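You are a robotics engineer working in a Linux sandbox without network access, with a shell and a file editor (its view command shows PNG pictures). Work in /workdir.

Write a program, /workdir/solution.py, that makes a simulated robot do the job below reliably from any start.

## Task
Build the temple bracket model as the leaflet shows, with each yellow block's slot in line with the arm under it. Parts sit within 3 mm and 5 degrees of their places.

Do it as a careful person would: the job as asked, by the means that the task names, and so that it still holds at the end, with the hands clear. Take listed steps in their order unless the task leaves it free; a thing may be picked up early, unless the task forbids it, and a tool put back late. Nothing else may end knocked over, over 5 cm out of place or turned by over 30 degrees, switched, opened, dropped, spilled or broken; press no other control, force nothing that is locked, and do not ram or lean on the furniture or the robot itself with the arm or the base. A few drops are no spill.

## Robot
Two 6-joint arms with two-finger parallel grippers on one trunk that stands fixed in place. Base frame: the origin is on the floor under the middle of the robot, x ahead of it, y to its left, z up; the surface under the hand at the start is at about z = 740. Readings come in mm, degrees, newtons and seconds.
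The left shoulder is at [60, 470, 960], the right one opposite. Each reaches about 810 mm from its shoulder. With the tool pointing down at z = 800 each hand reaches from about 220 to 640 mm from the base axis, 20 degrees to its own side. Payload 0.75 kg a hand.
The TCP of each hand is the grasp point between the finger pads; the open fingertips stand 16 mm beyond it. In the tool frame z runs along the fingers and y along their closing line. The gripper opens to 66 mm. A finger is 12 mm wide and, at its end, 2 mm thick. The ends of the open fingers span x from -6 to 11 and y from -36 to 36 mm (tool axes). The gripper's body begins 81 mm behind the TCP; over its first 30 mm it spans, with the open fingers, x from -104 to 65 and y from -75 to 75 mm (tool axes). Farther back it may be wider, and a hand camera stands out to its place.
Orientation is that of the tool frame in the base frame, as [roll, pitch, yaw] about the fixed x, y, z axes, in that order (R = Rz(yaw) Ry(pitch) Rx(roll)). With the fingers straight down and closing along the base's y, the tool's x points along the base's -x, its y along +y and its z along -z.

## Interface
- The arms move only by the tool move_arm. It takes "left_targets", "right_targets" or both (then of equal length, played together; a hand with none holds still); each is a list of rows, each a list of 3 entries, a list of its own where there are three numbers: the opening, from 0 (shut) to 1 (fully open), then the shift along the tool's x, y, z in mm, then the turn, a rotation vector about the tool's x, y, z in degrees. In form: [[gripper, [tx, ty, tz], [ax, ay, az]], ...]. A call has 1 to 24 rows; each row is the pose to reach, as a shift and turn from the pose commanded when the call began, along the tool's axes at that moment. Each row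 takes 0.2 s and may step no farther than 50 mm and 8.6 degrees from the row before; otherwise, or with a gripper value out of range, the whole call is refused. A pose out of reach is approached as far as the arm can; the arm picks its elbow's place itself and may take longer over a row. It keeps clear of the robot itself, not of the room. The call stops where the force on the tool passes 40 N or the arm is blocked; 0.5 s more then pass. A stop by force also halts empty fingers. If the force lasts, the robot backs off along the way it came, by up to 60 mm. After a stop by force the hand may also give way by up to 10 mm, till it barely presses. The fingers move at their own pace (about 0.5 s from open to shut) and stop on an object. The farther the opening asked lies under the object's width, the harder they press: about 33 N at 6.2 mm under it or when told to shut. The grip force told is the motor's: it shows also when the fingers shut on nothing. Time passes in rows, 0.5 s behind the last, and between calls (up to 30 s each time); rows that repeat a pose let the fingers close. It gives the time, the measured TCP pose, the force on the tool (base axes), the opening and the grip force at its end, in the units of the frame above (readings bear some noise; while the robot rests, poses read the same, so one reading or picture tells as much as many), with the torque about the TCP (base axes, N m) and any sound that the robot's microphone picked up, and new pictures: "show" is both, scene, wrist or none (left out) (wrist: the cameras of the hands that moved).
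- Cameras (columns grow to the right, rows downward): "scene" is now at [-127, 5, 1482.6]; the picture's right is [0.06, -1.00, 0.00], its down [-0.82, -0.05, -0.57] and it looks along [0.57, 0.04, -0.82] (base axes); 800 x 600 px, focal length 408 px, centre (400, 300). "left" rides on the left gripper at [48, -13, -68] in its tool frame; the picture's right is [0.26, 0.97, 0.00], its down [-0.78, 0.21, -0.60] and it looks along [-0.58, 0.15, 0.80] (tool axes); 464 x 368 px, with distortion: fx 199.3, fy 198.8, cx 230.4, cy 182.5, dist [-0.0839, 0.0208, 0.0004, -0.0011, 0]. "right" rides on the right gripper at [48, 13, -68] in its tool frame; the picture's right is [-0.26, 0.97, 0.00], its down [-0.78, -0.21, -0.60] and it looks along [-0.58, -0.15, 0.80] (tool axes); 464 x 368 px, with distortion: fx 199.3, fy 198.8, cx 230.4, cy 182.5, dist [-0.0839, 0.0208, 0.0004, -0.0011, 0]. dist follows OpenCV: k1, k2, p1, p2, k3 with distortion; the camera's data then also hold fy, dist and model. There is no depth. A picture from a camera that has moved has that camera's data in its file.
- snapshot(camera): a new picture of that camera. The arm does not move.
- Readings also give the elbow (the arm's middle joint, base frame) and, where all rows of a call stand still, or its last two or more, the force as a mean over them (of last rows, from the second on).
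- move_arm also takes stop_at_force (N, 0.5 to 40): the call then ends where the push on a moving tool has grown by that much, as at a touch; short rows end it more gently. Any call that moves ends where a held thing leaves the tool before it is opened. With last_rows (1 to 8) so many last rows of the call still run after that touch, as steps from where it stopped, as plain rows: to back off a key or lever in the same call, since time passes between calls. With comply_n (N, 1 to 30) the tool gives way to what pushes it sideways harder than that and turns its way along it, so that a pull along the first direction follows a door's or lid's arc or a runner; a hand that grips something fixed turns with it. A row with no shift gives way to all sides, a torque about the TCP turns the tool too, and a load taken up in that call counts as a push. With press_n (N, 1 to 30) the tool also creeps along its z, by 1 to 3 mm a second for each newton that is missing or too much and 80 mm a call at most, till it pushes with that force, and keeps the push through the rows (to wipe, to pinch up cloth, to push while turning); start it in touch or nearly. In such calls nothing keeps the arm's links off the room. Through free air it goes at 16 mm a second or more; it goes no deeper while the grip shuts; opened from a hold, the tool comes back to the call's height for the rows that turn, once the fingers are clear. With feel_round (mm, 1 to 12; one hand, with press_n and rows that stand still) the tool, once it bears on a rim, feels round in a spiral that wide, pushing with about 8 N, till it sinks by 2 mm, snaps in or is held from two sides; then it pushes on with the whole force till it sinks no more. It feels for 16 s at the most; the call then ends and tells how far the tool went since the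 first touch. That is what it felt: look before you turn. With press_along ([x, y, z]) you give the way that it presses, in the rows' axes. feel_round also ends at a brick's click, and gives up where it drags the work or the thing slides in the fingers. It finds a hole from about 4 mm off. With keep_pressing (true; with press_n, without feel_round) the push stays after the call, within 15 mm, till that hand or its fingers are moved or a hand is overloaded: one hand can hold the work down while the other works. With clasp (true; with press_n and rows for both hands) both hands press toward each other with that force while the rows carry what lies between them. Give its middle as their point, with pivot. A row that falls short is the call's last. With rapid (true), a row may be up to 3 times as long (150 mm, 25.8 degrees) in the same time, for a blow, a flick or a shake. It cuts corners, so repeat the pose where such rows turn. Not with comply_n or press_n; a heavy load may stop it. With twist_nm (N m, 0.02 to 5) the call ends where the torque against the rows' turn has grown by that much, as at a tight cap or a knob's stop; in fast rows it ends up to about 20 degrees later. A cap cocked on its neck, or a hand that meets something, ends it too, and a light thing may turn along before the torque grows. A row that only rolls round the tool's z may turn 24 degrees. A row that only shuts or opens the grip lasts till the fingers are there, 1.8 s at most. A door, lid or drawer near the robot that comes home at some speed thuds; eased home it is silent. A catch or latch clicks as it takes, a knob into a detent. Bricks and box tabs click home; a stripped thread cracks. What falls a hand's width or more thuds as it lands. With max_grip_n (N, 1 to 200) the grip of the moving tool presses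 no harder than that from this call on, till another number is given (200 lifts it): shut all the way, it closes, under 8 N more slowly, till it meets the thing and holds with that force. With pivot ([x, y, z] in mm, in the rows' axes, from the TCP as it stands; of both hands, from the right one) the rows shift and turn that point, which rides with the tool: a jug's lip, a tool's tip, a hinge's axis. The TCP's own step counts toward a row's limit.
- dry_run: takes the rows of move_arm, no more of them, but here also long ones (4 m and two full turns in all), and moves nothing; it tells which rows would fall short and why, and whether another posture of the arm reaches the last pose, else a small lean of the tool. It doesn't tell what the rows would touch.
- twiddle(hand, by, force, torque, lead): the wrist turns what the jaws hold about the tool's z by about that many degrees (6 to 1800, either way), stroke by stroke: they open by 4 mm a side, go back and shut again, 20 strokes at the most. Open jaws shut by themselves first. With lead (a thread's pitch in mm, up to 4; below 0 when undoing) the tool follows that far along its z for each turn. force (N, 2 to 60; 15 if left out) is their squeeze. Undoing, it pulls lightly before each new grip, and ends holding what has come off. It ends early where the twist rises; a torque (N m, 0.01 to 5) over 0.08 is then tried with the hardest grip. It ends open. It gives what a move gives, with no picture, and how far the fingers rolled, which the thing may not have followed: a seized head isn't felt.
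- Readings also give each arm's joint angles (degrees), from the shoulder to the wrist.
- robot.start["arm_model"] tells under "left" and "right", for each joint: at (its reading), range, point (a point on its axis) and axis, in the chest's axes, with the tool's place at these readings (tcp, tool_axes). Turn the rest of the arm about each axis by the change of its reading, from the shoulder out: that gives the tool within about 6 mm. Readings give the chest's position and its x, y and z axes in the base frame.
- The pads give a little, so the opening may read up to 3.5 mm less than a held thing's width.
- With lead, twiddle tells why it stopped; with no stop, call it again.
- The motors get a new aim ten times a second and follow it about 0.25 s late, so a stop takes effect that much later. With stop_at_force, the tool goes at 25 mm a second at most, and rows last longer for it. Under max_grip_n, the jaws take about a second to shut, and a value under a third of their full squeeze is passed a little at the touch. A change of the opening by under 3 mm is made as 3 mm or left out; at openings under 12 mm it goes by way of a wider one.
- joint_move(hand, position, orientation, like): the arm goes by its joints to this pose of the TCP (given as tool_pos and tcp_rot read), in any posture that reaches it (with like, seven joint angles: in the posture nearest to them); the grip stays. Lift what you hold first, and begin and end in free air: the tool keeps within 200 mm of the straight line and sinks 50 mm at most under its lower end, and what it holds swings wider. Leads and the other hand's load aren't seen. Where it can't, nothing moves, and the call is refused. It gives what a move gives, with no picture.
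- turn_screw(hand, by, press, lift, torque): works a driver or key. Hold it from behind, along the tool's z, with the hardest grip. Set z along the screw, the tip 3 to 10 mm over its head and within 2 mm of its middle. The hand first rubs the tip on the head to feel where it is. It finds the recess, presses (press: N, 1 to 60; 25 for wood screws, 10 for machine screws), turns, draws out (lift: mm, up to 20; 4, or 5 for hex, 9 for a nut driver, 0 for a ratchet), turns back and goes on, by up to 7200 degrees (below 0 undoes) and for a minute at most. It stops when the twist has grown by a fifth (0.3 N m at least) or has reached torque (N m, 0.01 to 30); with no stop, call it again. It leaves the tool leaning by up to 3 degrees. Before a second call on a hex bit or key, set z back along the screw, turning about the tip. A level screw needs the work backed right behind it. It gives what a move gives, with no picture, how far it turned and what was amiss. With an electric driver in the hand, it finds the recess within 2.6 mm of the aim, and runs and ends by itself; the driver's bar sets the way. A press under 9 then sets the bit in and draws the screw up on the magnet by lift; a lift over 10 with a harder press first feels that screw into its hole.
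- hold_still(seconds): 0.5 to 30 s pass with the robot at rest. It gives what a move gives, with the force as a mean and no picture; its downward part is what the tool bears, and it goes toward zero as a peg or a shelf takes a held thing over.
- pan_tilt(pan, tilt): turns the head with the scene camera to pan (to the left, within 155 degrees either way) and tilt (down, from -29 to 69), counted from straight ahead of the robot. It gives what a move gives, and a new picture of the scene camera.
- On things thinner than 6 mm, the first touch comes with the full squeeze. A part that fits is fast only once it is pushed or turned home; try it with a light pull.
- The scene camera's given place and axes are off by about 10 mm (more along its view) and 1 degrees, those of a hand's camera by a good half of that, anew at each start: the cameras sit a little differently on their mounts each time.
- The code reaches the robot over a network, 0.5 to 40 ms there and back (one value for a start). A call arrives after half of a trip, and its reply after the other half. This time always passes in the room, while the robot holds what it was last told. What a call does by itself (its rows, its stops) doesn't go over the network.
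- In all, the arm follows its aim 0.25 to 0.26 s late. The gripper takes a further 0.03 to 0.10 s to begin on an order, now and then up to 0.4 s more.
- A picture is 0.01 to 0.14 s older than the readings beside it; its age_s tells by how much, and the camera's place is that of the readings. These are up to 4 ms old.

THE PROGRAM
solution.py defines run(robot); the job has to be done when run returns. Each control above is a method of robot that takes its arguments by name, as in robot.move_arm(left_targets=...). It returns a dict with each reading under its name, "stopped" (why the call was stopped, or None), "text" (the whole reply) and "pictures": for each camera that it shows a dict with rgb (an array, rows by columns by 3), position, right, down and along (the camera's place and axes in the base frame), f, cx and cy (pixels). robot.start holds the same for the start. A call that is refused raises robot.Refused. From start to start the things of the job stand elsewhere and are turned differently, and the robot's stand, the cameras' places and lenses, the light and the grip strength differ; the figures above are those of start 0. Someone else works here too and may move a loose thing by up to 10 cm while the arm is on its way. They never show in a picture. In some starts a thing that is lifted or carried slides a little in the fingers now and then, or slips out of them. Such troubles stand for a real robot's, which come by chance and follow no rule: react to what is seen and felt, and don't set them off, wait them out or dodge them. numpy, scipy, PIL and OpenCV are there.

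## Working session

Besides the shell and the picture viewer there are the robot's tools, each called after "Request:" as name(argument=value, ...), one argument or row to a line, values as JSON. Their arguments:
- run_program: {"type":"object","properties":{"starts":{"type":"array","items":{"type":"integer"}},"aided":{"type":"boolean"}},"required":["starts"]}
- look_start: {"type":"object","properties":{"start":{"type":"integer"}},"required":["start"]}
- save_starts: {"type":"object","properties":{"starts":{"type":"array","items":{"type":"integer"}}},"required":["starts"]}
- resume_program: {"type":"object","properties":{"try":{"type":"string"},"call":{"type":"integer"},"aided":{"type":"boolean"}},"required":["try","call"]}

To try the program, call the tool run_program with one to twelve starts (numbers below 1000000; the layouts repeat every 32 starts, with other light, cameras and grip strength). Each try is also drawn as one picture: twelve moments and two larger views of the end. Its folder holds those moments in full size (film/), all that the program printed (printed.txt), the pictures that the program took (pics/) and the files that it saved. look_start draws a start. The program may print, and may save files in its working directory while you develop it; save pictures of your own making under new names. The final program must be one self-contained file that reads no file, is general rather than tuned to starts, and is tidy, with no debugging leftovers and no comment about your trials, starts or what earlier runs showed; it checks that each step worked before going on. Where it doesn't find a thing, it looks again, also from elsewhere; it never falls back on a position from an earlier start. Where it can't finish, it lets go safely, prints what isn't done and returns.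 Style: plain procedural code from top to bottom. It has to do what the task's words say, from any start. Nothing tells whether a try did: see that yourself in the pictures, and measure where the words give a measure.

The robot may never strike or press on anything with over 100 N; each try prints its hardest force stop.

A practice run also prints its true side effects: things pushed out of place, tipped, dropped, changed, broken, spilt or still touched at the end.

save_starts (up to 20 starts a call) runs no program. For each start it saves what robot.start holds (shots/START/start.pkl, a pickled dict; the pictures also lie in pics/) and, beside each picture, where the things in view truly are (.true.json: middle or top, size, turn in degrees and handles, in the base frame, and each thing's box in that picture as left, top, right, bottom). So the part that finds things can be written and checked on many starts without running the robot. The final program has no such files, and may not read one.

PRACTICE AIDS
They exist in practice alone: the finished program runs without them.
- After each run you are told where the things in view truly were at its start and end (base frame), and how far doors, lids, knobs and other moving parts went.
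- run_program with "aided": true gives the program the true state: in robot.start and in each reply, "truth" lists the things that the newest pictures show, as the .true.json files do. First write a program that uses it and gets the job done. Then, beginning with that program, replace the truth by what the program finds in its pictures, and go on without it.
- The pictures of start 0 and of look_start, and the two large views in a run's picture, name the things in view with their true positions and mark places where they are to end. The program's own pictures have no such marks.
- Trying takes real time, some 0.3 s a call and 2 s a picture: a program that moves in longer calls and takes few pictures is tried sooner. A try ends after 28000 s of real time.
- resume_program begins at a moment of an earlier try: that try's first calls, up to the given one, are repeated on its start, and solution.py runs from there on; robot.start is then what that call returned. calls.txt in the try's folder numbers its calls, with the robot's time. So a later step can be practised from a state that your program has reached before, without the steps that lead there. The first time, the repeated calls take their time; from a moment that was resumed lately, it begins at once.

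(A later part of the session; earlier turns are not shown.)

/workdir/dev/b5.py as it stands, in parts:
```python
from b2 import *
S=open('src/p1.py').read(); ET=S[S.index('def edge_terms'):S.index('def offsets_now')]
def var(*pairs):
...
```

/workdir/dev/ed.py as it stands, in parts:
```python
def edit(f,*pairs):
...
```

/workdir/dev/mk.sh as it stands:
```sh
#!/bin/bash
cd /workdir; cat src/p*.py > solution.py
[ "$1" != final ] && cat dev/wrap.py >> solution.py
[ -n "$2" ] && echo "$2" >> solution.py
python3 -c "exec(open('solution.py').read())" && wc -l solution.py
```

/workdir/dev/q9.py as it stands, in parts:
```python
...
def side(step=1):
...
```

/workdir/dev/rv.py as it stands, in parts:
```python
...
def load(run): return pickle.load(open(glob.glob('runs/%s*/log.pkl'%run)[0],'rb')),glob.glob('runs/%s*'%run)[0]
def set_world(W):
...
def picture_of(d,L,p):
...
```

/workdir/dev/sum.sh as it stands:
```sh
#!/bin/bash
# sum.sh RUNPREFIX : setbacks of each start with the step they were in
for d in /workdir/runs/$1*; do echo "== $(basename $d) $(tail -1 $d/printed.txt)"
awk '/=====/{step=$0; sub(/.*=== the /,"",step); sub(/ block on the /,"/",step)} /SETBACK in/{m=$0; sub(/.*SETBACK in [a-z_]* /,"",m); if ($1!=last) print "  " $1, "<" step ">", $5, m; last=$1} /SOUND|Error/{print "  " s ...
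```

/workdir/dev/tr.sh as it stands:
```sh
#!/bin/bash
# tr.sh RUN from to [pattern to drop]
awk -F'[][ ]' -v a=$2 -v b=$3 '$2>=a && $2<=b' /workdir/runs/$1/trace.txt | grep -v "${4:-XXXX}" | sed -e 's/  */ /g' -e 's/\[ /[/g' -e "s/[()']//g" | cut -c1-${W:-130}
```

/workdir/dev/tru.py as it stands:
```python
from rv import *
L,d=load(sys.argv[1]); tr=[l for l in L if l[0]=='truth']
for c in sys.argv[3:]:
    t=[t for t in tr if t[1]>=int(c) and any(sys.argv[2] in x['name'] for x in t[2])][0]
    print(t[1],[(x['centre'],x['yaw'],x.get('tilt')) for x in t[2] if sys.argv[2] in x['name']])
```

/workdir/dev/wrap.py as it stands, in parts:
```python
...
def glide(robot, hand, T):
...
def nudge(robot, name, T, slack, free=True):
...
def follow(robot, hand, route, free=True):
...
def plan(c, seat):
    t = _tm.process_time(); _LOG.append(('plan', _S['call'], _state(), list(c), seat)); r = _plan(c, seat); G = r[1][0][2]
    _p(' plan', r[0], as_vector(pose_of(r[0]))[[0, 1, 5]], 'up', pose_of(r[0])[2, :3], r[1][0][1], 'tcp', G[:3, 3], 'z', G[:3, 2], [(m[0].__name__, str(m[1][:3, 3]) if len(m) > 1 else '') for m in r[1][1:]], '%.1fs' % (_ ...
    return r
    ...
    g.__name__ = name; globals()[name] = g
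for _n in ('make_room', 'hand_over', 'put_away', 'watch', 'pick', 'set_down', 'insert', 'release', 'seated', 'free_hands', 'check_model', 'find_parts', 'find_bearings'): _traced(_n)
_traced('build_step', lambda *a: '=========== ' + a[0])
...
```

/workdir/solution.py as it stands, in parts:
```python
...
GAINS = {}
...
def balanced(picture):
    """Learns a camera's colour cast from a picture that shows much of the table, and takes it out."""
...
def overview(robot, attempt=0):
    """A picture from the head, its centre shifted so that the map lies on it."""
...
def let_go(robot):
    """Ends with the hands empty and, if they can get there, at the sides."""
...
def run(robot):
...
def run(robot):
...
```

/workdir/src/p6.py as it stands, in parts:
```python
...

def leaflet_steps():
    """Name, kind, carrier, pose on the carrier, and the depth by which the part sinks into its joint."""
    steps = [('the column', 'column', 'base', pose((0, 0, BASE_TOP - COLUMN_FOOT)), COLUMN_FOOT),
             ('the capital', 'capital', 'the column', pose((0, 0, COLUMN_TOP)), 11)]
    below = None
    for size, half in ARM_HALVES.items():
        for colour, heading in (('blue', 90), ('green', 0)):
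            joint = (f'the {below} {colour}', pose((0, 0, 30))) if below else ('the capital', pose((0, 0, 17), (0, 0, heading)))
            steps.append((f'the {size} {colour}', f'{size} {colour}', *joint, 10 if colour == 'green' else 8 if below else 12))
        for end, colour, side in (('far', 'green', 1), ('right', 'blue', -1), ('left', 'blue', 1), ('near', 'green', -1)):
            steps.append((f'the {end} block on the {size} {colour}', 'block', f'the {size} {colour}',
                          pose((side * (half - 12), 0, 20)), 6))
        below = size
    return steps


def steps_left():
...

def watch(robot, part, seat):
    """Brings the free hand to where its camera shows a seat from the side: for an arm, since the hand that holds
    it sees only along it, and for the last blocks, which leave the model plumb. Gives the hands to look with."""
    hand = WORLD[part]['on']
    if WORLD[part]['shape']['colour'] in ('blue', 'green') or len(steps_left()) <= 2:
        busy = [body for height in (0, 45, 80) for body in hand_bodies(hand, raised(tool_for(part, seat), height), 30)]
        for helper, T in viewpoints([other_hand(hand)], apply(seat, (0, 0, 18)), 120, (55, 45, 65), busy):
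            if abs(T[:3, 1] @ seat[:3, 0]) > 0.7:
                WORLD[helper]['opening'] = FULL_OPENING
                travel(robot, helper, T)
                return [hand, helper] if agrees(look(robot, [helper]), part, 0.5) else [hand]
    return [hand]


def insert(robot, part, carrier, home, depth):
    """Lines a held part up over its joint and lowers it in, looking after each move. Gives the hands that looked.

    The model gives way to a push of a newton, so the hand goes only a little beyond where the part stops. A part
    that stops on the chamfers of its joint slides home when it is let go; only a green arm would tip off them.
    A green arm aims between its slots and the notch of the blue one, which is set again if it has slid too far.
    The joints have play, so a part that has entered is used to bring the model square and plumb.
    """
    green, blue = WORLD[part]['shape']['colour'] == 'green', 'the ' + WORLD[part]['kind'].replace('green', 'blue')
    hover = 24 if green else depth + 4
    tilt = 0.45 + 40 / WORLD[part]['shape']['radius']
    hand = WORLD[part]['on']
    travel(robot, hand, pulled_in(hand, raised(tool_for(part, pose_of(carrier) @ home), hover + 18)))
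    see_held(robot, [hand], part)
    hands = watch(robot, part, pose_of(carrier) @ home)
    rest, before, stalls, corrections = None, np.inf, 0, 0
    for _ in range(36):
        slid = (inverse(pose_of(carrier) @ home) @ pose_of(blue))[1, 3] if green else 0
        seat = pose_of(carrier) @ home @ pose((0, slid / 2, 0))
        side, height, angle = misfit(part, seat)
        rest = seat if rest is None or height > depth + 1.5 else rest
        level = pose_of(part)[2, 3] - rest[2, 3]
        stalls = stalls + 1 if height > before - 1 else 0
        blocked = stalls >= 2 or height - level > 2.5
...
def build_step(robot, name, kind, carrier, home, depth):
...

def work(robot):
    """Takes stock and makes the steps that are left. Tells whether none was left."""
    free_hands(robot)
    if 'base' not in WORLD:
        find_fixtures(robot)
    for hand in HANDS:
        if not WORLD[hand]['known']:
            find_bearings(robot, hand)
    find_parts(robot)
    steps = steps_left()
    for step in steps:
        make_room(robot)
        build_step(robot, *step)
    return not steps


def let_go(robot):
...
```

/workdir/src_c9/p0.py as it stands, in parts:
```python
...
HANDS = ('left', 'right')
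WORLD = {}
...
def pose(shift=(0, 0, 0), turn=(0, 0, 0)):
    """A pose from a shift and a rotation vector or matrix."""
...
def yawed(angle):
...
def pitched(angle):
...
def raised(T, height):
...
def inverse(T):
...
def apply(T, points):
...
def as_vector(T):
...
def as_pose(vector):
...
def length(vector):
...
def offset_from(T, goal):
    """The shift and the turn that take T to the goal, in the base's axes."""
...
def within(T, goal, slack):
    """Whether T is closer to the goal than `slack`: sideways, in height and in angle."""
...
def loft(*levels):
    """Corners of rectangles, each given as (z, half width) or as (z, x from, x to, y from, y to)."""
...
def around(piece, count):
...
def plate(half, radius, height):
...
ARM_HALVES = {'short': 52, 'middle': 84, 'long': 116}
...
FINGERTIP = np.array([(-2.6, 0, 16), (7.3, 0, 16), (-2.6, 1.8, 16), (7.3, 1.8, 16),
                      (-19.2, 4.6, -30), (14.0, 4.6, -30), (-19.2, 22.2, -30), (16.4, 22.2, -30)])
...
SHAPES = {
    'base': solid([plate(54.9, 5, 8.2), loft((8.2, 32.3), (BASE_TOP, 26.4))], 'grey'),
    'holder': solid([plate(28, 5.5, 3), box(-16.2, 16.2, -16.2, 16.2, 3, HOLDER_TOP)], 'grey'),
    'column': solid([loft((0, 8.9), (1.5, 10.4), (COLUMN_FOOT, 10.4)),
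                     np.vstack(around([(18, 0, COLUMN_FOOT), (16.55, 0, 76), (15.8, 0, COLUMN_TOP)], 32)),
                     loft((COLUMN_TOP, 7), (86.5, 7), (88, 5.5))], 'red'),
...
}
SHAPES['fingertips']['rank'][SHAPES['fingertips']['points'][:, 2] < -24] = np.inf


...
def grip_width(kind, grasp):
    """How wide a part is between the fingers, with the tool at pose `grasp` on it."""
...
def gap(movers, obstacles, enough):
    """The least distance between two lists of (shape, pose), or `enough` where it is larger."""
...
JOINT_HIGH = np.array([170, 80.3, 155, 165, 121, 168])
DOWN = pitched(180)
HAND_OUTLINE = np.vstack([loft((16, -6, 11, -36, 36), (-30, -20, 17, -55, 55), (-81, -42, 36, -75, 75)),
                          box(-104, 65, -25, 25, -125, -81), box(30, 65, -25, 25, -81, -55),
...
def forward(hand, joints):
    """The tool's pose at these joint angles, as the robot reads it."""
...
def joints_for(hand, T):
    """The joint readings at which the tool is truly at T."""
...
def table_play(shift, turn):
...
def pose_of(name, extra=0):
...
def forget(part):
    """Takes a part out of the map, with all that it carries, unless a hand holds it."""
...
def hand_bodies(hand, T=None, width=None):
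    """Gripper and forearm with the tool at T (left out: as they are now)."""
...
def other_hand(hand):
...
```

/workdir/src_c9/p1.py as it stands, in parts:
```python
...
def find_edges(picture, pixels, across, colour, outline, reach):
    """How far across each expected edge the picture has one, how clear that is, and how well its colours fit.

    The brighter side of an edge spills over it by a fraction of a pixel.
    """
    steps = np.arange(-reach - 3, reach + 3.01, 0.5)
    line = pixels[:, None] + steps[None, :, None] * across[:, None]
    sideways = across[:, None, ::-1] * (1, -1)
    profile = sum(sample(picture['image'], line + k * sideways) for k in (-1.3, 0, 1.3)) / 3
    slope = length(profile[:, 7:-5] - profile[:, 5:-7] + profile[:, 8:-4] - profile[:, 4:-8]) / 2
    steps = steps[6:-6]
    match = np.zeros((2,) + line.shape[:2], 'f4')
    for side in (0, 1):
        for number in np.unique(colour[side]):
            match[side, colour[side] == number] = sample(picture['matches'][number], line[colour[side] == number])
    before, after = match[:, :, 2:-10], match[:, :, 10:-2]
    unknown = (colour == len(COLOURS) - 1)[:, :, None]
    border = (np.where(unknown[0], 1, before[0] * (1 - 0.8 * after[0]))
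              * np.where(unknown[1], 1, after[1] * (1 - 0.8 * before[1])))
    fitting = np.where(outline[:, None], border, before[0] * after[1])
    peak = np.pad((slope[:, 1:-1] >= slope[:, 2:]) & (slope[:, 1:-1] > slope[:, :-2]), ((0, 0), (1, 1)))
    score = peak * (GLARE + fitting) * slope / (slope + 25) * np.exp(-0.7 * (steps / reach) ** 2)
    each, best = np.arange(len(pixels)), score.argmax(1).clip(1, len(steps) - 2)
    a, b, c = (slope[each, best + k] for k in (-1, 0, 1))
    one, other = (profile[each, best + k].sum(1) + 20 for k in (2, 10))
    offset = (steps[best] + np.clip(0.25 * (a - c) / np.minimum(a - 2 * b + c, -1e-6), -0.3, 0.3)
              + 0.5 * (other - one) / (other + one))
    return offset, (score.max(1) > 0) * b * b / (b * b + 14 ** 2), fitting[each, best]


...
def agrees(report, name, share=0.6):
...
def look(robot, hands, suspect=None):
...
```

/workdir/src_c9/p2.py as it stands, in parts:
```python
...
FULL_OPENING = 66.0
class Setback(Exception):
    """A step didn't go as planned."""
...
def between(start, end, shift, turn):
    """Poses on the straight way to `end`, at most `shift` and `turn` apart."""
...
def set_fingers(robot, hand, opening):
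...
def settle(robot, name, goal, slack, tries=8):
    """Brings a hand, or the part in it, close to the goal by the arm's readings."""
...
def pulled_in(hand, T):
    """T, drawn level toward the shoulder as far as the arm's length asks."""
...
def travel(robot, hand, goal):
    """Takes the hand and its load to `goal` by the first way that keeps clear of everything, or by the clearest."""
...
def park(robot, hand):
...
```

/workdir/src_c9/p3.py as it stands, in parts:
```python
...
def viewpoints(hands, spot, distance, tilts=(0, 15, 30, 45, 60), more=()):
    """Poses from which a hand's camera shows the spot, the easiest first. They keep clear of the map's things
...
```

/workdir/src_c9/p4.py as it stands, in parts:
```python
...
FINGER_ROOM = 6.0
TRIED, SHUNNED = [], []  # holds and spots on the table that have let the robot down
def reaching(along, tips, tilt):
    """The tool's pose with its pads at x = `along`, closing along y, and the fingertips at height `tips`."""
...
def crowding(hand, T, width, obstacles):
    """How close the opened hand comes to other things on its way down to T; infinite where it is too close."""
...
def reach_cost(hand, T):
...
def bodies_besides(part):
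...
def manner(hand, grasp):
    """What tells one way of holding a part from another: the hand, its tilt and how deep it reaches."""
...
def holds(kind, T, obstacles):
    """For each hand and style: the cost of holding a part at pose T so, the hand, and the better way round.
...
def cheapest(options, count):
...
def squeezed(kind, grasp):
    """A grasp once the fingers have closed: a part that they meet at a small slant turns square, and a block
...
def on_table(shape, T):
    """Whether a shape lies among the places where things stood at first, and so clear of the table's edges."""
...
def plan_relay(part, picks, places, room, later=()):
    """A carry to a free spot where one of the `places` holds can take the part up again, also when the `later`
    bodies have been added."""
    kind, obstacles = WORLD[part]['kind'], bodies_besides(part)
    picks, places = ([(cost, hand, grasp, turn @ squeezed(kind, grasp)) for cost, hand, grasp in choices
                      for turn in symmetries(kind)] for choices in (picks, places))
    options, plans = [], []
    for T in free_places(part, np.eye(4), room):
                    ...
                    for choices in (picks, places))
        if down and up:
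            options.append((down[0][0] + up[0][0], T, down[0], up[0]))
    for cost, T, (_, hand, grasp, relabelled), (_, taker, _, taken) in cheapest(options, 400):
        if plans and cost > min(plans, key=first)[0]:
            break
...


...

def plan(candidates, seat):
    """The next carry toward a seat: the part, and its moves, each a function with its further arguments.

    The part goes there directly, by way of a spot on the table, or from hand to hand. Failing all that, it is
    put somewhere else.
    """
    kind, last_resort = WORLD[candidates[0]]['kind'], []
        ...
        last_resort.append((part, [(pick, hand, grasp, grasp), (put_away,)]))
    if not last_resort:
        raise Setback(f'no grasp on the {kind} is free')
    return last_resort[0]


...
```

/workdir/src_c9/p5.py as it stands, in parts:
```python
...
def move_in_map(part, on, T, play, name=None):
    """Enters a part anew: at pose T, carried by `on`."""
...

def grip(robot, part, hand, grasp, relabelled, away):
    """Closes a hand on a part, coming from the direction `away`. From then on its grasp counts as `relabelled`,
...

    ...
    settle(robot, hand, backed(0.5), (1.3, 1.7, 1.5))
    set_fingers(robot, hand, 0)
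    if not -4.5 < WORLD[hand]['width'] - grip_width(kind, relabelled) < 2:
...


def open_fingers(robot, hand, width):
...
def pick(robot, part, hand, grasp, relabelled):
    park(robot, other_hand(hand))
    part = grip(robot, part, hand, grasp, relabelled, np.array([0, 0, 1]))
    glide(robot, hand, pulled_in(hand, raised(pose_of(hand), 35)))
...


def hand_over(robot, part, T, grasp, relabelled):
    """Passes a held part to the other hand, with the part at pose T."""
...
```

```bash
cd /workdir && cat > e_tmp.py <<'EOF'
from dev.ed import *
edit('src/p0.py',
("plate(54.9, 5, 8.2), loft((8.2, 32.3)","plate(54.8, 5, 7.7), loft((7.7, 32.5)"),
("SHAPES['fingertips']['rank'][SHAPES['fingertips']['points'][:, 2] < -24] = np.inf\n",
"""# An edge point's rank tells from how far it is used. From afar, the base's foot merges with its shadow.
SHAPES['base']['rank'][SHAPES['base']['points'][:, 2] == 0] += 0.5
SHAPES['fingertips']['rank'][SHAPES['fingertips']['points'][:, 2] < -24] = np.inf
"""),
("DOWN = pitched(180)\n","DOWN, UPWARD = pitched(180), np.array([0, 0, 1])\n"))
edit('src/p1.py',
("""    one, other = (profile[each, best + k].sum(1) + 20 for k in (2, 10))
""","""    one, other = (profile[each, best + k] for k in (2, 10))
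    blur = np.average((length(other - one) / (b + 1e-3)).clip(1, 2.6) - 1, weights=b * b + 1e-6)
"""),
("0.5 * (other - one) / (other + one))","1.3 * blur * (other - one).sum(1) / ((other + one).sum(1) + 40))"),
("spills over it by a fraction of a pixel.","spills over it, the farther the more the picture is blurred."))
edit('src/p5.py',
(cut('src/p5.py','def grip(','    set_fingers(robot, hand, 0)'),
'''def approach(robot, part, hand, grasp, opening, away=UPWARD):
    """Brings the tool to its pose `grasp` on a part, coming from the direction `away` and looking as it goes."""
    def backed(distance):
        return pose(distance * away) @ pose_of(part) @ grasp

    planned = pose_of(part)
    sunk = (apply(planned, WORLD[part]['shape']['skin']) @ away).max() - (apply(backed(0), FINGERTIP) @ away).min()
    clear = min(sunk, 36) + 6
    WORLD[hand]['opening'] = min(opening, FULL_OPENING)
    travel(robot, hand, pulled_in(hand, backed(clear + 25)))
    for distance, slack in ((clear, (1.5, 4, 2)), (1.5, (1.5, 3, 2))):
        if not agrees(look(robot, [hand], part), part, 0.55):
            forget(part)
            raise Setback(f'the {part} is not where it was')
        if not within(pose_of(part), planned, (25, 25, 25)):
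            raise Setback(f'the {part} lies otherwise than it seemed')
        settle(robot, hand, backed(distance), slack)
    look(robot, [hand])
    settle(robot, hand, backed(0.5), (1.3, 1.7, 1.5))


def grip(robot, part, hand, grasp, relabelled, away=UPWARD):
    """Closes a hand on a part. From then on its grasp counts as `relabelled`, which is the same grasp on the part
    turned into itself."""
    kind = WORLD[part]['kind']
    relabelled = squeezed(kind, relabelled)
    approach(robot, part, hand, grasp, grip_width(kind, grasp) + 2 * FINGER_ROOM, away)
'''),
("relabelled, np.array([0, 0, 1]))","relabelled)"),
('''def hand_over(''','''def drag(robot, part, hand, touch, shift):
    """Draws a part over the table, with the shut fingertips on its top."""
    park(robot, other_hand(hand))
    approach(robot, part, hand, touch, 0)
    T = raised(pose_of(part) @ touch, -3)
    for goal in (T, shift @ T, pulled_in(hand, raised(shift @ T, 40))):
        follow(robot, hand, [joints_for(hand, step) for step in between(T, goal, 4, 4)], free=False)
        T = goal
    part = move_in_map(part, None, shift @ pose_of(part), table_play(8, 15))
    look(robot, [hand], part)
    return part


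def hand_over('''))
edit('src/p4.py',
('''def plan(candidates, seat):''','''def plan_drag(part):
    """A carry for a part that offers no hold: it is drawn to where it has more room and is easier to reach."""
    shape, T, obstacles = WORLD[part]['shape'], pose_of(part), bodies_besides(part)
    pieces = [apply(T, piece) for piece in shape['pieces'] if np.ptp(piece, axis=0).max() > 12]
    tops = np.array([np.r_[piece[:, :2].mean(0), piece[:, 2].max()] for piece in pieces])
    shifts = [pose(apply(yawed(heading), (30, 0, 0))) for heading in range(0, 360, 30)]
    rooms = [sum(gap([(shape, step @ T)], obstacles, 25) for step in between(np.eye(4), shift, 11, 1))
             + 20 * on_table(shape, shift @ T) for shift in shifts]
    options = []
    for hand, top, heading, tilt in itertools.product(HANDS, tops[tops[:, 2] > tops[:, 2].max() - 1.5],
                                                      range(-90, 91, 15), (0, 20, 35, 45, 52, 56)):
        tool = pose(top, (0, 0, heading)) @ reaching(-tilt / 15, 0, tilt)
        cost = reach_cost(hand, tool) + tilt / 100 + TRIED.count(manner(hand, inverse(T) @ tool)) / 2
        for room, shift in zip(rooms, shifts) if cost < np.inf else ():
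            options.append((cost + reach_cost(hand, shift @ tool) - room / 20, hand, tool, shift))
    return cheapest([(cost + crowding(hand, tool, 0, obstacles) + crowding(hand, shift @ tool, 0, obstacles),
                      [(drag, hand, inverse(T) @ tool, shift)]) for cost, hand, tool, shift in cheapest(options, 150)], 1)


def plan(candidates, seat):'''),
("""    put somewhere else.
""","""    put or drawn somewhere else.
"""),
('''    if not last_resort:
        raise''','''    if places and not last_resort:
        last_resort = [(part, moves) for part in candidates for _, moves in plan_drag(part)]
    if not last_resort:
        raise'''))
edit('src/p6.py',
(cut('src/p6.py','def watch(','def insert('),
'''def watch(robot, part, seat, hand, grasp):
    """Brings the other hand to where its camera shows a seat from the side. Gives the hands to look with."""
    busy = [body for height in (0, 45, 80) for body in hand_bodies(hand, raised(seat @ grasp, height), 30)]
    for helper, T in viewpoints([other_hand(hand)], apply(seat, (0, 0, 18)), 120, (55, 45, 65), busy):
        if abs(T[:3, 1] @ seat[:3, 0]) > 0.7:
            WORLD[helper]['opening'] = FULL_OPENING
            travel(robot, helper, T)
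            return [hand, helper] if agrees(look(robot, [helper]), part, 0.5) else [hand]
    return [hand]


'''),
('''    hands = watch(robot, part, pose_of(carrier) @ home)
''','''    hands = [hand]
    if WORLD[part]['shape']['colour'] in ('blue', 'green') or len(steps_left()) == 1:
        hands = watch(robot, part, pose_of(carrier) @ home, hand, inverse(WORLD[part]['home']))
'''),
('''def work(robot):''','''def straighten(robot):
    """The joints' play adds up toward the top. While that is out of true, a hand moves it back by the top arm,
    farther each time, since the model first only rocks."""
    top, pegs = 'the long green', np.array(around((ARM_HALVES['long'] - 12, 0, 0), 4))
    for overshoot in (0.2, 0.6, 1, 1, 1):
        off = as_vector(inverse(pose_of('base')) @ pose_of(top)) * LEVEL
        if length(apply(as_pose(off), pegs) - pegs).max() < 1.5:
            return
        hold = cheapest(holds('long green', pose_of(top), bodies_besides(top)), 1)
        if not hold:
            raise Setback('no grasp on the top arm is free')
        _, hand, grasp = hold[0]
        park(robot, other_hand(hand))
        approach(robot, top, hand, grasp, 16 + 2 * FINGER_ROOM)
        hands = watch(robot, top, pose_of(top), hand, grasp)
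        set_fingers(robot, hand, 0)
        for _ in range(6):
            look(robot, hands)
            move = as_pose(-overshoot * off - as_vector(inverse(pose_of('base')) @ pose_of(top)) * LEVEL)
            if length(apply(move, pegs) - pegs).max() < 0.8:
                break
            nudge(robot, hand, pose_of('base') @ move @ inverse(pose_of('base')) @ pose_of(hand), (0.5, 1, 0.3), free=False)
        open_fingers(robot, hand, 16)
        glide(robot, hand, pulled_in(hand, raised(pose_of(hand), 38)))
        look(robot, hands)


def work(robot):'''),
('''        build_step(robot, *step)
    return not steps''','''        build_step(robot, *step)
    if steps:
        straighten(robot)
    return not steps'''),
("""

def leaflet_steps""","""LEVEL = np.array([1, 1, 0, 0, 0, 1])


def leaflet_steps"""))
edit('dev/wrap.py',("'make_room', 'hand_over'","'straighten', 'drag', 'make_room', 'hand_over'"),("str(m[1][:3, 3]) if len(m) > 1","str(m[1][:3, 3]) if len(m) > 1 and not isinstance(m[1], str)"))
EOF
python3 e_tmp.py; sed -n 3,10p src/p6.py; cat dev/exp2.py | head -30; cat > dev/x12.py <<'EOF'
from rv import *
L,d=load(sys.argv[1]); l=[l for l in L if l[0]=='plan' and l[1]>=int(sys.argv[2])][0]
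set_world(l[2]); t=time.time(); part,moves=plan(l[3],l[4])
for m in moves: print(m[0].__name__,m[1],as_vector(pose_of(part))[:3],(pose_of(part)@m[2])[:3,2:].T,joints_for(m[1],pose_of(part)@m[2]),m[3][:3,3],time.time()-t)
EOF
python3 dev/x12.py 030_start137 745;  python3 dev/x12.py 030_start131 941; tail -3 runs/030_start137/calls.txt | cut -c1-200;  sed -n 735,746p runs/030_start137/calls.txt | cut -c1-100
```

```text
# ---------------------------------------------------------------- building

SEAT_PLAY = {kind: {'column': (0.3, 0.3, 0.7, 0.4, 0.4, 1.2), 'capital': (0.3, 0.3, 0.7, 0.5, 0.5, 1.5),
                    'block': (0.3, 0.3, 0.3, 0.7, 0.7, 3)}.get(kind, (1.2, 0.4, 0.4, 0.5, 0.6, 0.7)) for kind in PARTS}
LEVEL = np.array([1, 1, 0, 0, 0, 1])


def leaflet_steps():

import random as _rd
def _drop(robot, part, seat):
    hand = WORLD[part]['on']; keep = globals()['follow']
    def fol(robot, hand, route, free=True):
        globals()['follow'] = keep
        k = min(_rd.randint(1, 4), len(route) - 1); keep(robot, hand, route[:k])
        WORLD[hand]['opening'] = WORLD[hand]['width'] + 12; keep(robot, hand, route[k:k + 2])
        _p('DROPPED at', pose_of(hand)[:3, 3]); WORLD[hand]['opening'] = 0; send(robot, hand, [WORLD[hand]['command']] * 4)
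    globals()['follow'] = fol
    try: travel(robot, hand, pulled_in(hand, raised(tool_for(part, seat), 42)))
    finally: globals()['follow'] = keep
def _run(robot):
    _rd.seed(int(robot.start['left_tool_pos'][0] * 10))
    for hand in HANDS: enter_hand(hand, robot.start)
    add_thing('table', None, pose((0, 0, TABLE)), np.zeros(6), 'table')
    free_hands(robot); find_fixtures(robot)
    for hand in HANDS: find_bearings(robot, hand)
    find_parts(robot)
    poses = {'base': pose_of('base')}
    for name, kind, carrier, home, _ in leaflet_steps(): poses[name] = poses[carrier] @ home
    for step in leaflet_steps():
        name, kind = step[:2]; seat = poses[name]
        if name[4:] not in _STEPS: continue
        _p('=========== the', name[4:]); c0 = _S['call']; dropped = False; story = []; TRIED.clear(); part = None
        for rounds in range(6):
            try:
                if rounds or story:
                    free_hands(robot); find_parts(robot)
                cands = sorted((n for n in things() if WORLD[n]['kind'] == kind), key=lambda n: (is_upright(pose_of(n)), length(pose_of(n)[:2, 3] - pose_of('base')[:2, 3])))
drag left [507.48 333.55 748.  ] [[  0.    -0.    -1.  ]
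 [512.44 330.68 772.  ]] [-16.31  51.    75.8   -0.57  51.87  74.1 ] [-25.98 -15.     0.  ] 4.91387677192688
drag right [ 688.52 -112.12  740.  ] [[   0.68    0.39   -0.62]
 [ 669.18 -117.02  773.6 ]] [30.08 79.2  34.07 -1.16 18.76  6.07] [ -0. -30.   0.] 1.034360647201538
752 1135.7 s pan_tilt
753 1141.1 s pan_tilt
754 1146.7 s pan_tilt
735 1087.0 s move_arm
736 1087.1 s snapshot
737 1089.8 s move_arm
738 1090.6 s joint_move
739 1091.7 s move_arm
740 1095.6 s move_arm
741 1097.1 s move_arm
742 1098.2 s pan_tilt
743 1102.7 s move_arm
744 1104.5 s move_arm
745 1104.5 s snapshot
746 1113.0 s move_arm
```

```bash
cd /workdir && cat > dev/res.py <<'EOF'
"""res.py RUN CALL [code]: builds a solution.py that resumes RUN at the first traced call >= CALL"""
from rv import *
import base64,zlib,subprocess
L,d=load(sys.argv[1])
for hand in HANDS:
    l=[l for l in L if l[0]=='look' and l[1][0]['camera']==hand][0]; set_world(l[2]); balanced(picture_of(d,L,l[1][0]))
l=[l for l in L if l[0]=='call' and l[1]>=int(sys.argv[2])][0]; print('resume at',l[1],l[2])
blob=base64.b64encode(zlib.compress(pickle.dumps((l[3],dict(GAINS))))).decode()
code='''
import base64 as _b, zlib as _z
def _run(robot):
    W, G = _pk.loads(_z.decompress(_b.b64decode("%s")))
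    for n, t in W.items():
        WORLD[n] = t
        if 'kind' in t: t['shape'] = SHAPES[t['kind']]
    GAINS.update(G)
    for _round in range(%s):
        try:
            %s
        except (Setback, robot.Refused) as e: print(e)
    let_go(robot); overview(robot)
'''%(blob,sys.argv[4] if len(sys.argv)>4 else 6,sys.argv[3] if len(sys.argv)>3 else 'if work(robot): break')
subprocess.run(['dev/mk.sh']); open('solution.py','a').write(code)
EOF
python3 dev/res.py 030_start137 745
```

```text
2012 solution.py
resume at 745 make_room
```

Request:
resume_program(
  try="030_start137",
  call=745,
  aided=true,
)

```text
start 137: the program ran to its end; ended at 1831 s after 475 calls; force stops 0; side effects: none; picture: runs/031_start137/film.png
truly, at the start (base frame, mm): red column middle [370.0, -95.0, 789.0], turned -90.0 degrees; capital block middle [392.0, -188.0, 754.0], turned -76.0 degrees; short blue arm middle [374.0, 143.0, 753.0], turned -83.0 degrees; short green arm middle [345.0, 330.0, 753.0], turned -79.0 degrees; bearing block middle [348.0, 8.0, 749.0], turned -62.0 degrees; bearing block middle [467.0, -85.0, 749.0], turned -119.0 degrees; bearing block middle [463.0, -137.0, 749.0], turned -80.0 degrees; bearing block middle [432.0, -276.0, 749.0], turned -84.0 degrees; middle blue arm middle [396.0, 324.0, 753.0], turned -88.0 degrees; middle green arm middle [443.0, 277.0, 753.0], turned -93.0 degrees; bearing block middle [609.0, -41.0, 749.0], turned -55.0 degrees; bearing block middle [532.0, -67.0, 749.0], turned -59.0 degrees; bearing block middle [508.0, -220.0, 749.0], turned -59.0 degrees; bearing block middle [520.0, -284.0, 749.0], turned -104.0 degrees; long blue arm middle [492.0, 331.0, 753.0], turned -91.0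 degrees; long green arm middle [550.0, 325.0, 753.0], turned -94.0 degrees
truly, at the end (base frame, mm): red column middle [520.0, 80.0, 795.0], turned 0.0 degrees; capital block middle [520.0, 80.0, 842.0], turned -180.0 degrees; short blue arm middle [521.0, 80.0, 858.0], turned -90.0 degrees; bearing block middle [520.0, 8.0, 904.0], turned -90.0 degrees; bearing block middle [592.0, 80.0, 904.0], turned 180.0 degrees; bearing block middle [520.0, 152.0, 904.0], turned 90.0 degrees; bearing block middle [520.0, 184.0, 934.0], turned 90.0 degrees; middle blue arm middle [520.0, 80.0, 888.0], turned -90.0 degrees; middle green arm middle [520.0, 80.0, 888.0], turned 0.0 degrees; bearing block middle [481.0, 80.0, 874.0], turned 0.0 degrees; bearing block middle [624.0, 80.0, 934.0], turned 180.0 degrees; bearing block middle [519.0, -24.0, 934.0], turned -90.0 degrees; long blue arm middle [520.0, 80.0, 918.0], turned -90.0 degrees; long green arm middle [519.0, 80.0, 918.0], turned 180.0 degrees; bearing block middle [520.0, 120.0, 874.0], turned 90.0 degrees; bearing block middle [520.0, 41.0, 874.0], turned -90.0 degrees
the right hand does not get to its place
placed 20 calls 475 cpu 159
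```

```bash
cd /workdir; dev/sum.sh 031; W=170 dev/tr.sh 031_start137 0 22 | cut -c1-160 | head -30; python3 dev/tru.py 031_start137 "long" 4 12 14 16; grep -n "straighten" runs/031_start137/trace.txt; grep -B14 "SETBACK in insert\|SETBACK in pick" runs/031_start137/trace.txt | cut -c1-150 | head -30
```

```text
== 031_start137 placed 20 calls 475 cpu 159
  [100 <long blue> insert the right hand does not get to its place
[0 0] free_hands 
[0 0] travel left, [230. 470. 1010.], [1. -23.7 119.2 -0.3 83.1 1.3]
[2 1110] find_parts 
[3 1111] check_model 
[3 1111] discover scene []
[3 1111] make_room 
[3 1111] build_step =========== the long blue
[3 1111] plan long blue 1 [507.5 333.6 64.4] up [0. 1. 0.] left tcp [-2.3 24. 5.3] z [-0. -1. -0.] [] 5.6s
[3 1111] drag 
[3 1111] travel left, [512.4 330.7 803. ], [-16.4 47.7 75. -0.4 56.2 73.9]
[6 1123] look l, [0.7 0.1 -0. -0.3 0.1 -0. ] 0.5s lB1:140/1.00
[7 1125] glide [2.4 -0.6 -23.2] err [-0.2 -0.7 0.2 -0.1 0.2 -0.2]
[8 1125] look l, [0.1 0.1 0.1 0. 0.1 -0. ] 0.5s lB1:121/1.00
[9 1126] nudge [-0.1 0.5 -4.5] err [0.8 0.3 -0.2 0.2 0.2 -0.4] 
[10 1126] look l, [-0. -0. 0. -0. 0. 0.] 0.1s 
[14 1132] look l, [-0.1 -0.2 0.7 -0.1 -0.1 -0. ] 0.7s lB1:151/1.00
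[14 1132] plan long blue 1 [494.3 324.7 64.7] up [-0. 1. 0.] left tcp [-17.1 13.3 10. ] z [0.3 -1. 0. ] [hand_over, [310. 0. 960.], put_away, ] 6.7s
[14 1132] pick 
[14 1132] travel left, [502.4 306.6 804.3], [-25.4 50.2 71.3 15.2 63.2 -116.5]
[17 1147] look l, [0.7 0.1 -0.3 0.1 -0. 0. ] 0.3s lB1:133/0.90
[18 1149] glide [0.4 2.6 -24.1] err [-1.9 -0.5 -2. -0.1 0.3 0. ]
[19 1149] nudge [1.9 0.5 2. ] err [0.2 -0.4 -2. -0. -0.2 -0.1] 
[20 1149] look l, [0.1 -0. -0.3 0. 0. 0. ] 0.6s lG1:103/0.63 lB1:162/0.82
[21 1151] glide [-0.2 0.6 -14.7] err [-1.2 0.3 -1.2 0.1 0. -0. ]
[22 1151] look l, [-0. 0. 0.2 -0.1 -0. 0.1] 0.3s lG1:87/0.60
4 [([531.0, 336.0, 748.0], -97.0, 90), ([556.0, 325.0, 753.0], -95.0, 0)]
12 [([517.0, 327.0, 748.0], -96.0, 90), ([556.0, 325.0, 753.0], -95.0, 0)]
14 [([517.0, 327.0, 748.0], -96.0, 90), ([556.0, 325.0, 753.0], -95.0, 0)]
16 [([517.0, 327.0, 748.0], -96.0, 90), ([556.0, 325.0, 753.0], -95.0, 0)]
491:[469 1816] straighten 
[87 1248]     nudge [ 0.3 -0.5 -4.5] err [ 1.3  0.  -0.4 -0.   0.1  0.1] 
[88 1248]     nudge [-1.3 -0.   0.4] err [-1.1 -0.1  5.  -0.1  0.3  0.7] 
[89 1249]     nudge [ 1.1  0.1 -5. ] err [-0.6  0.2  5.3  0.   0.2  0.5] 
[90 1250]     nudge [ 0.6 -0.2 -5.3] err [ 1.2 -0.5 -2.8 -0.5  0.2  0.4] 
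[92 1250]   look ('r', '[ 0.2 -0.1  0.2 -0.  -0.1  0.1]') ('l', '[ 0.1  0.  -0.1 -0.  -0.  -0. ]') 0.5s lB1:259/0.94
[92 1250]    misfit [-0.1 -1.3  8.8  0.5  0.6  0.1] side 1.6
[93 1251]     nudge [-1.2  0.2  3.2] err [ 0.6  0.6  3.4 -0.3  0.1  0.7] 
[94 1252]     nudge [-0.6 -0.6 -3.4] err [0.4 1.8 5.2 0.1 0.3 0.7] 
[95 1253]     nudge [-0.4 -1.8 -5.2] err [ 0.8  1.2 -1.7 -0.2  0.4  0.5] 
[96 1254]     nudge [-0.8 -1.2  1.7] err [-0.4  0.6  2.7 -0.2  0.5  0.7] 
[97 1254]     nudge [ 0.4 -0.6 -2.7] err [ 2.   1.2  3.5 -0.1 -0.3  0.6] 
[98 1255]     nudge [-2.  -1.2 -3.5] err [ 0.7  0.3  5.4 -0.5  0.1  0.7] 
[99 1256]     nudge [-0.7 -0.3 -5.4] err [ 2.7  0.8  0.6 -0.3 -0.2  0.4] 
[100 1257]     nudge [-2.7 -0.8 -0.6] err [2.  2.  9.9 0.2 0.  0.3] 
[100 1257] SETBACK in insert the right hand does not get to its place
```

```bash
cd /workdir && cat > dev/mv.py <<'EOF'
from rv import *
L,d=load(sys.argv[1]); a,b=int(sys.argv[2]),int(sys.argv[3]); call=0
for l in L:
    if l[0] in('truth','call'): call=l[1]
    if l[0]=='move' and a<=call<=b: print(call,'q',l[2].round(1)[[1,2,4]],'want',(l[3]-l[2]),'miss',(l[4]-l[3])[[0,1,2,4]],'cmd-q',None if l[5] is None else (l[5]-l[4])[[0,1,2,4]],l[7])
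EOF
python3 dev/mv.py 031_start137 78 100 | cut -c1-190; grep -n "build_step ==\|plan\|insert\|release" runs/031_start137/trace.txt | head -12 | cut -c1-200
```

```text
79 q [66.9 21.9 60.4] want [-0.6   0.69  1.68  0.11 -2.27 -1.34] miss [-0.14  0.97 -1.48  1.02] cmd-q [-0.35 -1.69  1.95 -1.21] True
80 q [68.5 22.1 59.1] want [ 0.    0.    0.    0.24 -0.1   0.  ] miss [-0.   -0.02 -0.23  0.12] cmd-q [-0.14 -1.7   0.32 -0.48] True
83 q [68.5 21.9 59.1] want [0.   0.   0.   0.08 0.14 0.  ] miss [ 0.02 -0.04 -0.44  0.74] cmd-q [-0.17 -1.68  0.53 -0.64] True
84 q [68.5 21.5 60. ] want [ 0.    0.    0.   -0.59 -0.4   0.56] miss [-0.01  0.05 -0.66  0.17] cmd-q [-0.14 -1.77  0.75 -0.57] True
85 q [68.5 20.8 59.8] want [ 0.    0.    1.    0.21 -0.45 -0.28] miss [-0.01 -0.06 -0.55  0.22] cmd-q [-0.14 -1.66  1.2  -0.67] True
86 q [68.4 21.2 59.6] want [ 0.    0.    0.76 -0.1  -0.36  0.  ] miss [ 0.02  0.07 -0.97  0.66] cmd-q [-0.17 -1.79  1.65 -1.17] True
87 q [68.5 21.  59.8] want [ 0.    0.    0.75  0.07 -0.54  0.  ] miss [-0.02  0.04  0.01 -0.27] cmd-q [-0.13 -1.76  0.67 -0.42] True
88 q [68.6 21.8 59. ] want [0.   0.   0.   0.15 0.25 0.  ] miss [-0.    0.03 -1.1   1.05] cmd-q [-0.15 -1.74  1.2  -1.13] True
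89 q [68.6 20.7 60.3] want [ 0.    0.    0.94  0.22 -0.93 -0.47] miss [ 0.01 -0.12 -0.69  0.61] cmd-q [-0.16 -1.6   1.37 -1.22] True
90 q [68.5 20.9 60. ] want [ 0.    0.42  0.   -0.09 -0.2   0.  ] miss [-0.03  0.37 -0.31  0.02] cmd-q [-0.12 -1.28  0.42 -0.81] True
93 q [69.3 20.6 59.8] want [ 0.   -0.27  0.    0.18  0.25  0.  ] miss [ 0.    0.42 -1.39  0.69] cmd-q [-0.15 -2.96  1.49 -0.95] True
94 q [69.4 19.2 60.8] want [ 0.    0.    0.51  0.08 -0.19  0.  ] miss [ 0.01  0.18 -0.97  0.28] cmd-q [-0.16 -2.02  1.65 -1.08] True
95 q [69.6 18.8 60.9] want [ 0.   -0.86  2.4   0.13 -1.1  -0.79] miss [ 0.01  0.92 -1.4   0.41] cmd-q [-0.16 -3.58  2.08 -1.29] True
96 q [69.6 19.8 60.2] want [ 0.   -0.29  0.   -0.34  0.38  0.33] miss [-0.02  0.02 -0.34  0.26] cmd-q [-0.13 -2.87  0.44 -0.69] True
97 q [69.4 19.4 60.8] want [ 0.   0.   0.  -0.3  0.   0. ] miss [ 0.03  0.01 -0.11 -0.54] cmd-q [-0.18 -1.95  0.21 -0.19] True
98 q [69.4 19.3 60.3] want [ 0.    0.    0.   -0.21  0.59  0.67] miss [-0.01  0.29 -1.16  0.56] cmd-q [-0.14 -2.23  1.26 -1.08] True
99 q [69.7 18.2 61.4] want [ 0.   -0.77  2.57  0.75 -1.44 -1.01] miss [-0.02  0.73 -1.41  0.15] cmd-q [-0.13 -3.57  2.09 -1.1 ] True
100 q [69.6 19.3 60.1] want [0.   0.   0.   0.07 0.64 0.37] miss [ 0.03 -0.14 -1.22  0.14] cmd-q [-0.18 -1.89  1.33 -0.82] True
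7:[3 1111] build_step =========== the long blue
8:[3 1111]  plan long blue 1 [507.5 333.6  64.4] up [0. 1. 0.] left tcp [-2.3 24.   5.3] z [-0. -1. -0.] [] 5.6s
17:[14 1132]  plan long blue 1 [494.3 324.7  64.7] up [-0.  1.  0.] left tcp [-17.1  13.3  10. ] z [ 0.3 -1.   0. ] [('hand_over', '[310.   0. 960.]'), ('put_away', '')] 6.7s
53:[57 1206] release 
56:[61 1210]  plan long blue 1 [ 440.4 -115.5   88.3] up [ 0. -0.  1.] right tcp [-31.7   0.   26.1] z [ 0.8  0.  -0.6] [] 5.9s
68:[72 1228] insert 
97:[100 1257] SETBACK in insert the right hand does not get to its place
110:[110 1275] release 
118:[117 1287] build_step =========== the long blue
119:[117 1287]  plan long blue 1 [443.2 -61.8 118.9] up [ 0. -0.  1.] right tcp [-19.5   0.   22.5] z [ 0.5  0.  -0.9] [('set_down', '[440.5 -61.  740. ]')] 6.1s
139:[138 1333] release 
142:[142 1337]  plan long blue 1 [439.9 -58.9 151.1] up [-0.  0.  1.] left tcp [17.9 -0.  22.5] z [-0.3  0.  -0.9] [] 5.0s
```

```bash
cd /workdir && python3 dev/mv.py 030_start135 276 285 | cut -c1-190; python3 dev/mv.py 030_start135 1058 1068 | cut -c1-190
```

```text
276 q [57.6 43.3 63.5] want [ 0.    0.32  0.   -0.05  0.43  0.  ] miss [ 0.01  0.31 -1.32  0.84] cmd-q [-0.41 -1.46  1.35 -1.59] True
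279 q [58.2 42.  64.7] want [ 0.   -1.22  3.33  0.46 -2.72 -0.75] miss [-0.02 -0.28 -0.6   0.14] cmd-q [-0.38 -2.67  1.28 -1.09] True
280 q [56.7 44.7 62.2] want [ 0.    0.56  0.   -0.41  0.36  0.45] miss [ 0.01 -0.41 -0.09  0.07] cmd-q [-0.4  -0.83  0.12 -0.82] True
281 q [56.9 44.6 62.6] want [ 0.    0.44  0.   -0.32  0.    0.  ] miss [-0.01 -0.23 -0.08  0.05] cmd-q [-0.39 -0.88  0.11 -0.9 ] True
282 q [57.1 44.6 62.6] want [0.   0.3  0.   0.   0.   0.33] miss [ 0.01 -0.35  0.08 -0.21] cmd-q [-0.41 -0.7  -0.04 -0.64] True
283 q [57.1 44.6 62.4] want [ 0.    0.29  0.   -0.08  0.13  0.  ] miss [-0.01  0.13 -0.49  0.11] cmd-q [-0.39 -1.07  0.52 -0.86] True
284 q [57.5 44.1 62.7] want [ 0.    0.    0.   -0.18  0.43  0.51] miss [ 0.02 -0.   -0.37  0.1 ] cmd-q [-0.42 -1.92  0.41 -0.85] True
285 q [57.5 43.8 63.2] want [0.   0.23 0.   0.   0.22 0.  ] miss [-0.04  0.18 -0.69  0.33] cmd-q [-0.36 -1.16  0.73 -1.08] True
1058 q [66.2 20.8 68.2] want [ 0.   -0.46  0.    0.    0.21  0.  ] miss [-0.01  0.49 -1.27  0.47] cmd-q [ 0.05 -3.09  0.73 -0.67] True
1059 q [66.2 19.6 68.9] want [ 0.    0.    0.   -0.11  0.36  0.  ] miss [-0.02  0.02 -0.96  0.24] cmd-q [ 0.07 -1.77  0.42 -0.59] True
1060 q [66.2 18.6 69.5] want [0.   0.56 0.   0.   0.36 0.  ] miss [-0.01 -0.03 -0.06 -0.44] cmd-q [ 0.06 -0.72 -0.49  0.03] True
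1062 q [66.8 18.5 69.4] want [0.   0.   0.   0.   0.54 0.  ] miss [ 0.03  0.04 -0.64  0.34] cmd-q [ 0.01 -1.79  0.1  -0.62] True
1063 q [66.8 17.9 70.3] want [ 0.    0.32  0.   -0.28  0.    0.45] miss [ 0.01 -0.27  0.02 -0.45] cmd-q [ 0.03 -0.47 -0.56  0.03] True
1064 q [66.9 17.9 69.9] want [ 0.    0.25  0.   -0.18  0.46  0.35] miss [-0.03 -0.14  0.18 -0.46] cmd-q [ 0.07 -0.52 -0.72  0.08] True
1065 q [67.  18.1 69.8] want [0.   0.   0.   0.25 0.38 0.  ] miss [ 0.03 -0.18 -0.25  0.18] cmd-q [ 0.01 -1.51 -0.29 -0.42] True
1066 q [66.8 17.8 70.4] want [ 0.    0.35  0.   -0.34 -0.05  0.  ] miss [-0.03  0.63 -0.94  0.27] cmd-q [ 0.08 -1.25  0.4  -0.72] True
1067 q [67.8 16.9 70.6] want [0.   0.   0.   0.27 0.25 0.  ] miss [ 0.01  0.22 -0.43 -0.17] cmd-q [ 0.03 -2.   -0.12 -0.13] True
1068 q [68.  16.5 70.7] want [ 0.   -0.18  0.   -0.15  0.47  0.  ] miss [ 0.01  0.11 -1.36  0.51] cmd-q [ 0.03 -2.87  0.82 -0.75] True
```

```bash
cd /workdir && cat > dev/n1.py <<'EOF'
from rv import *
R=[]
for run in sorted(glob.glob('runs/%s*'%sys.argv[1])):
    L,d=load(run[5:]); set_world(L[-1][2]); call=0
    stops=[(int(x[1:].split()[0]),'left' if 'left hand' in x else 'right') for x in open(d+'/trace.txt') if 'STOPPED' in x]
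    print(run[5:],stops,*[WORLD[h]['lag'][:,[1,2,4]].round(1).ravel() for h in HANDS])
    for l in L:
        if l[0] in('truth','call'): call=l[1]
        if l[0]=='move' and l[6]==1 and l[7]:
            e=offset_from(forward(l[1],l[3]),forward(l[1],l[4])); R.append((l[2][2],length(e[:2]),abs(e[2]),any(c<call for c,h in stops)))
R=np.array(R)
for s in (0,1):
  for a,b in((0,18),(18,23),(23,28),(28,34),(34,42),(42,55),(55,75),(75,150)):
    k=(R[:,0]>=a)&(R[:,0]<b)&(R[:,3]==s)
    if k.any(): print(s,a,b,k.sum(),np.sqrt((R[k,1:3]**2).mean(0)))
EOF
python3 dev/n1.py 030; grep -h STOPPED runs/030*/trace.txt | cut -c1-200
```

```text
030_start128 [] [ 0.2 -0.4  0.  -0.1  0.2  0.3] [ 0.  -0.1  0.1 -0.1 -0.2  0.1]
030_start129 [] [ 0.3 -0.2  0.   0.1 -0.2  0.1] [-0.1 -0.3  0.1 -0.1 -0.1  0.2]
030_start130 [(216, 'right')] [-0.  -0.   0.  -0.1 -0.1 -0.1] [ 0.  -0.1 -0.1 -0.2  0.2  0.2]
030_start131 [] [-0.  -0.2  0.3 -0.1 -0.2  0.3] [ 0.1 -0.  -0.  -0.3 -0.1  0.3]
030_start132 [] [ 0.1 -0.3 -0.   0.2 -0.1 -0.2] [ 0.   0.1 -0.1 -0.1  0.  -0.1]
030_start133 [] [ 0.1 -0.1 -0.   0.   0.1  0. ] [-0.3  0.1 -0.3 -0.2  0.4 -0.1]
030_start134 [] [ 0.1 -0.1 -0.1 -0.  -0.1 -0. ] [-0.2 -0.1  0.  -0.1  0.2  0. ]
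030_start135 [(136, 'left')] [ 0.  -0.1  0.1 -0.2  0.1  0.1] [ 0.1 -0.3  0.2  0.1  0.   0. ]
030_start136 [] [-0.1  0.  -0.  -0.1  0.2 -0. ] [ 0.1 -0.1  0.   0.  -0.4  0.2]
030_start137 [(737, 'left')] [-0.2 -0.2  0.2  0.  -0.  -0. ] [ 0.  -0.  -0.2 -0.1  0.1  0.1]
0 0 18 19 [1.27 3.45]
0 18 23 13 [1.04 1.55]
0 23 28 28 [0.96 2.41]
0 28 34 60 [1.19 1.73]
0 34 42 144 [0.92 1.17]
0 42 55 376 [0.96 0.85]
0 55 75 193 [1.01 0.96]
0 75 150 118 [1.29 1.87]
1 0 18 6 [1.33 4.81]
1 18 23 37 [1.28 3.39]
1 23 28 5 [1.69 3.56]
1 28 34 20 [1.6  2.14]
1 34 42 117 [1.27 1.79]
1 42 55 135 [1.59 2.81]
1 55 75 42 [0.96 0.59]
1 75 150 38 [1.15 0.62]
[216 280] STOPPED stopped in row 4 (right hand): the held thing left the tool; the commanded pose is now the measured one [-1.0, 0.1, -0.3] [0.3, -0.5, -0.8]
[136 229] STOPPED stopped in row 4 (left hand): the held thing left the tool; the commanded pose is now the measured one [-1.5, 1.3, -0.2] [-0.7, -0.5, -0.4]
[737 1090] STOPPED stopped in row 5 (left hand): the held thing left the tool; the commanded pose is now the measured one [2.3, -1.2, 0.2] [-1.3, 0.9, -0.5]
```

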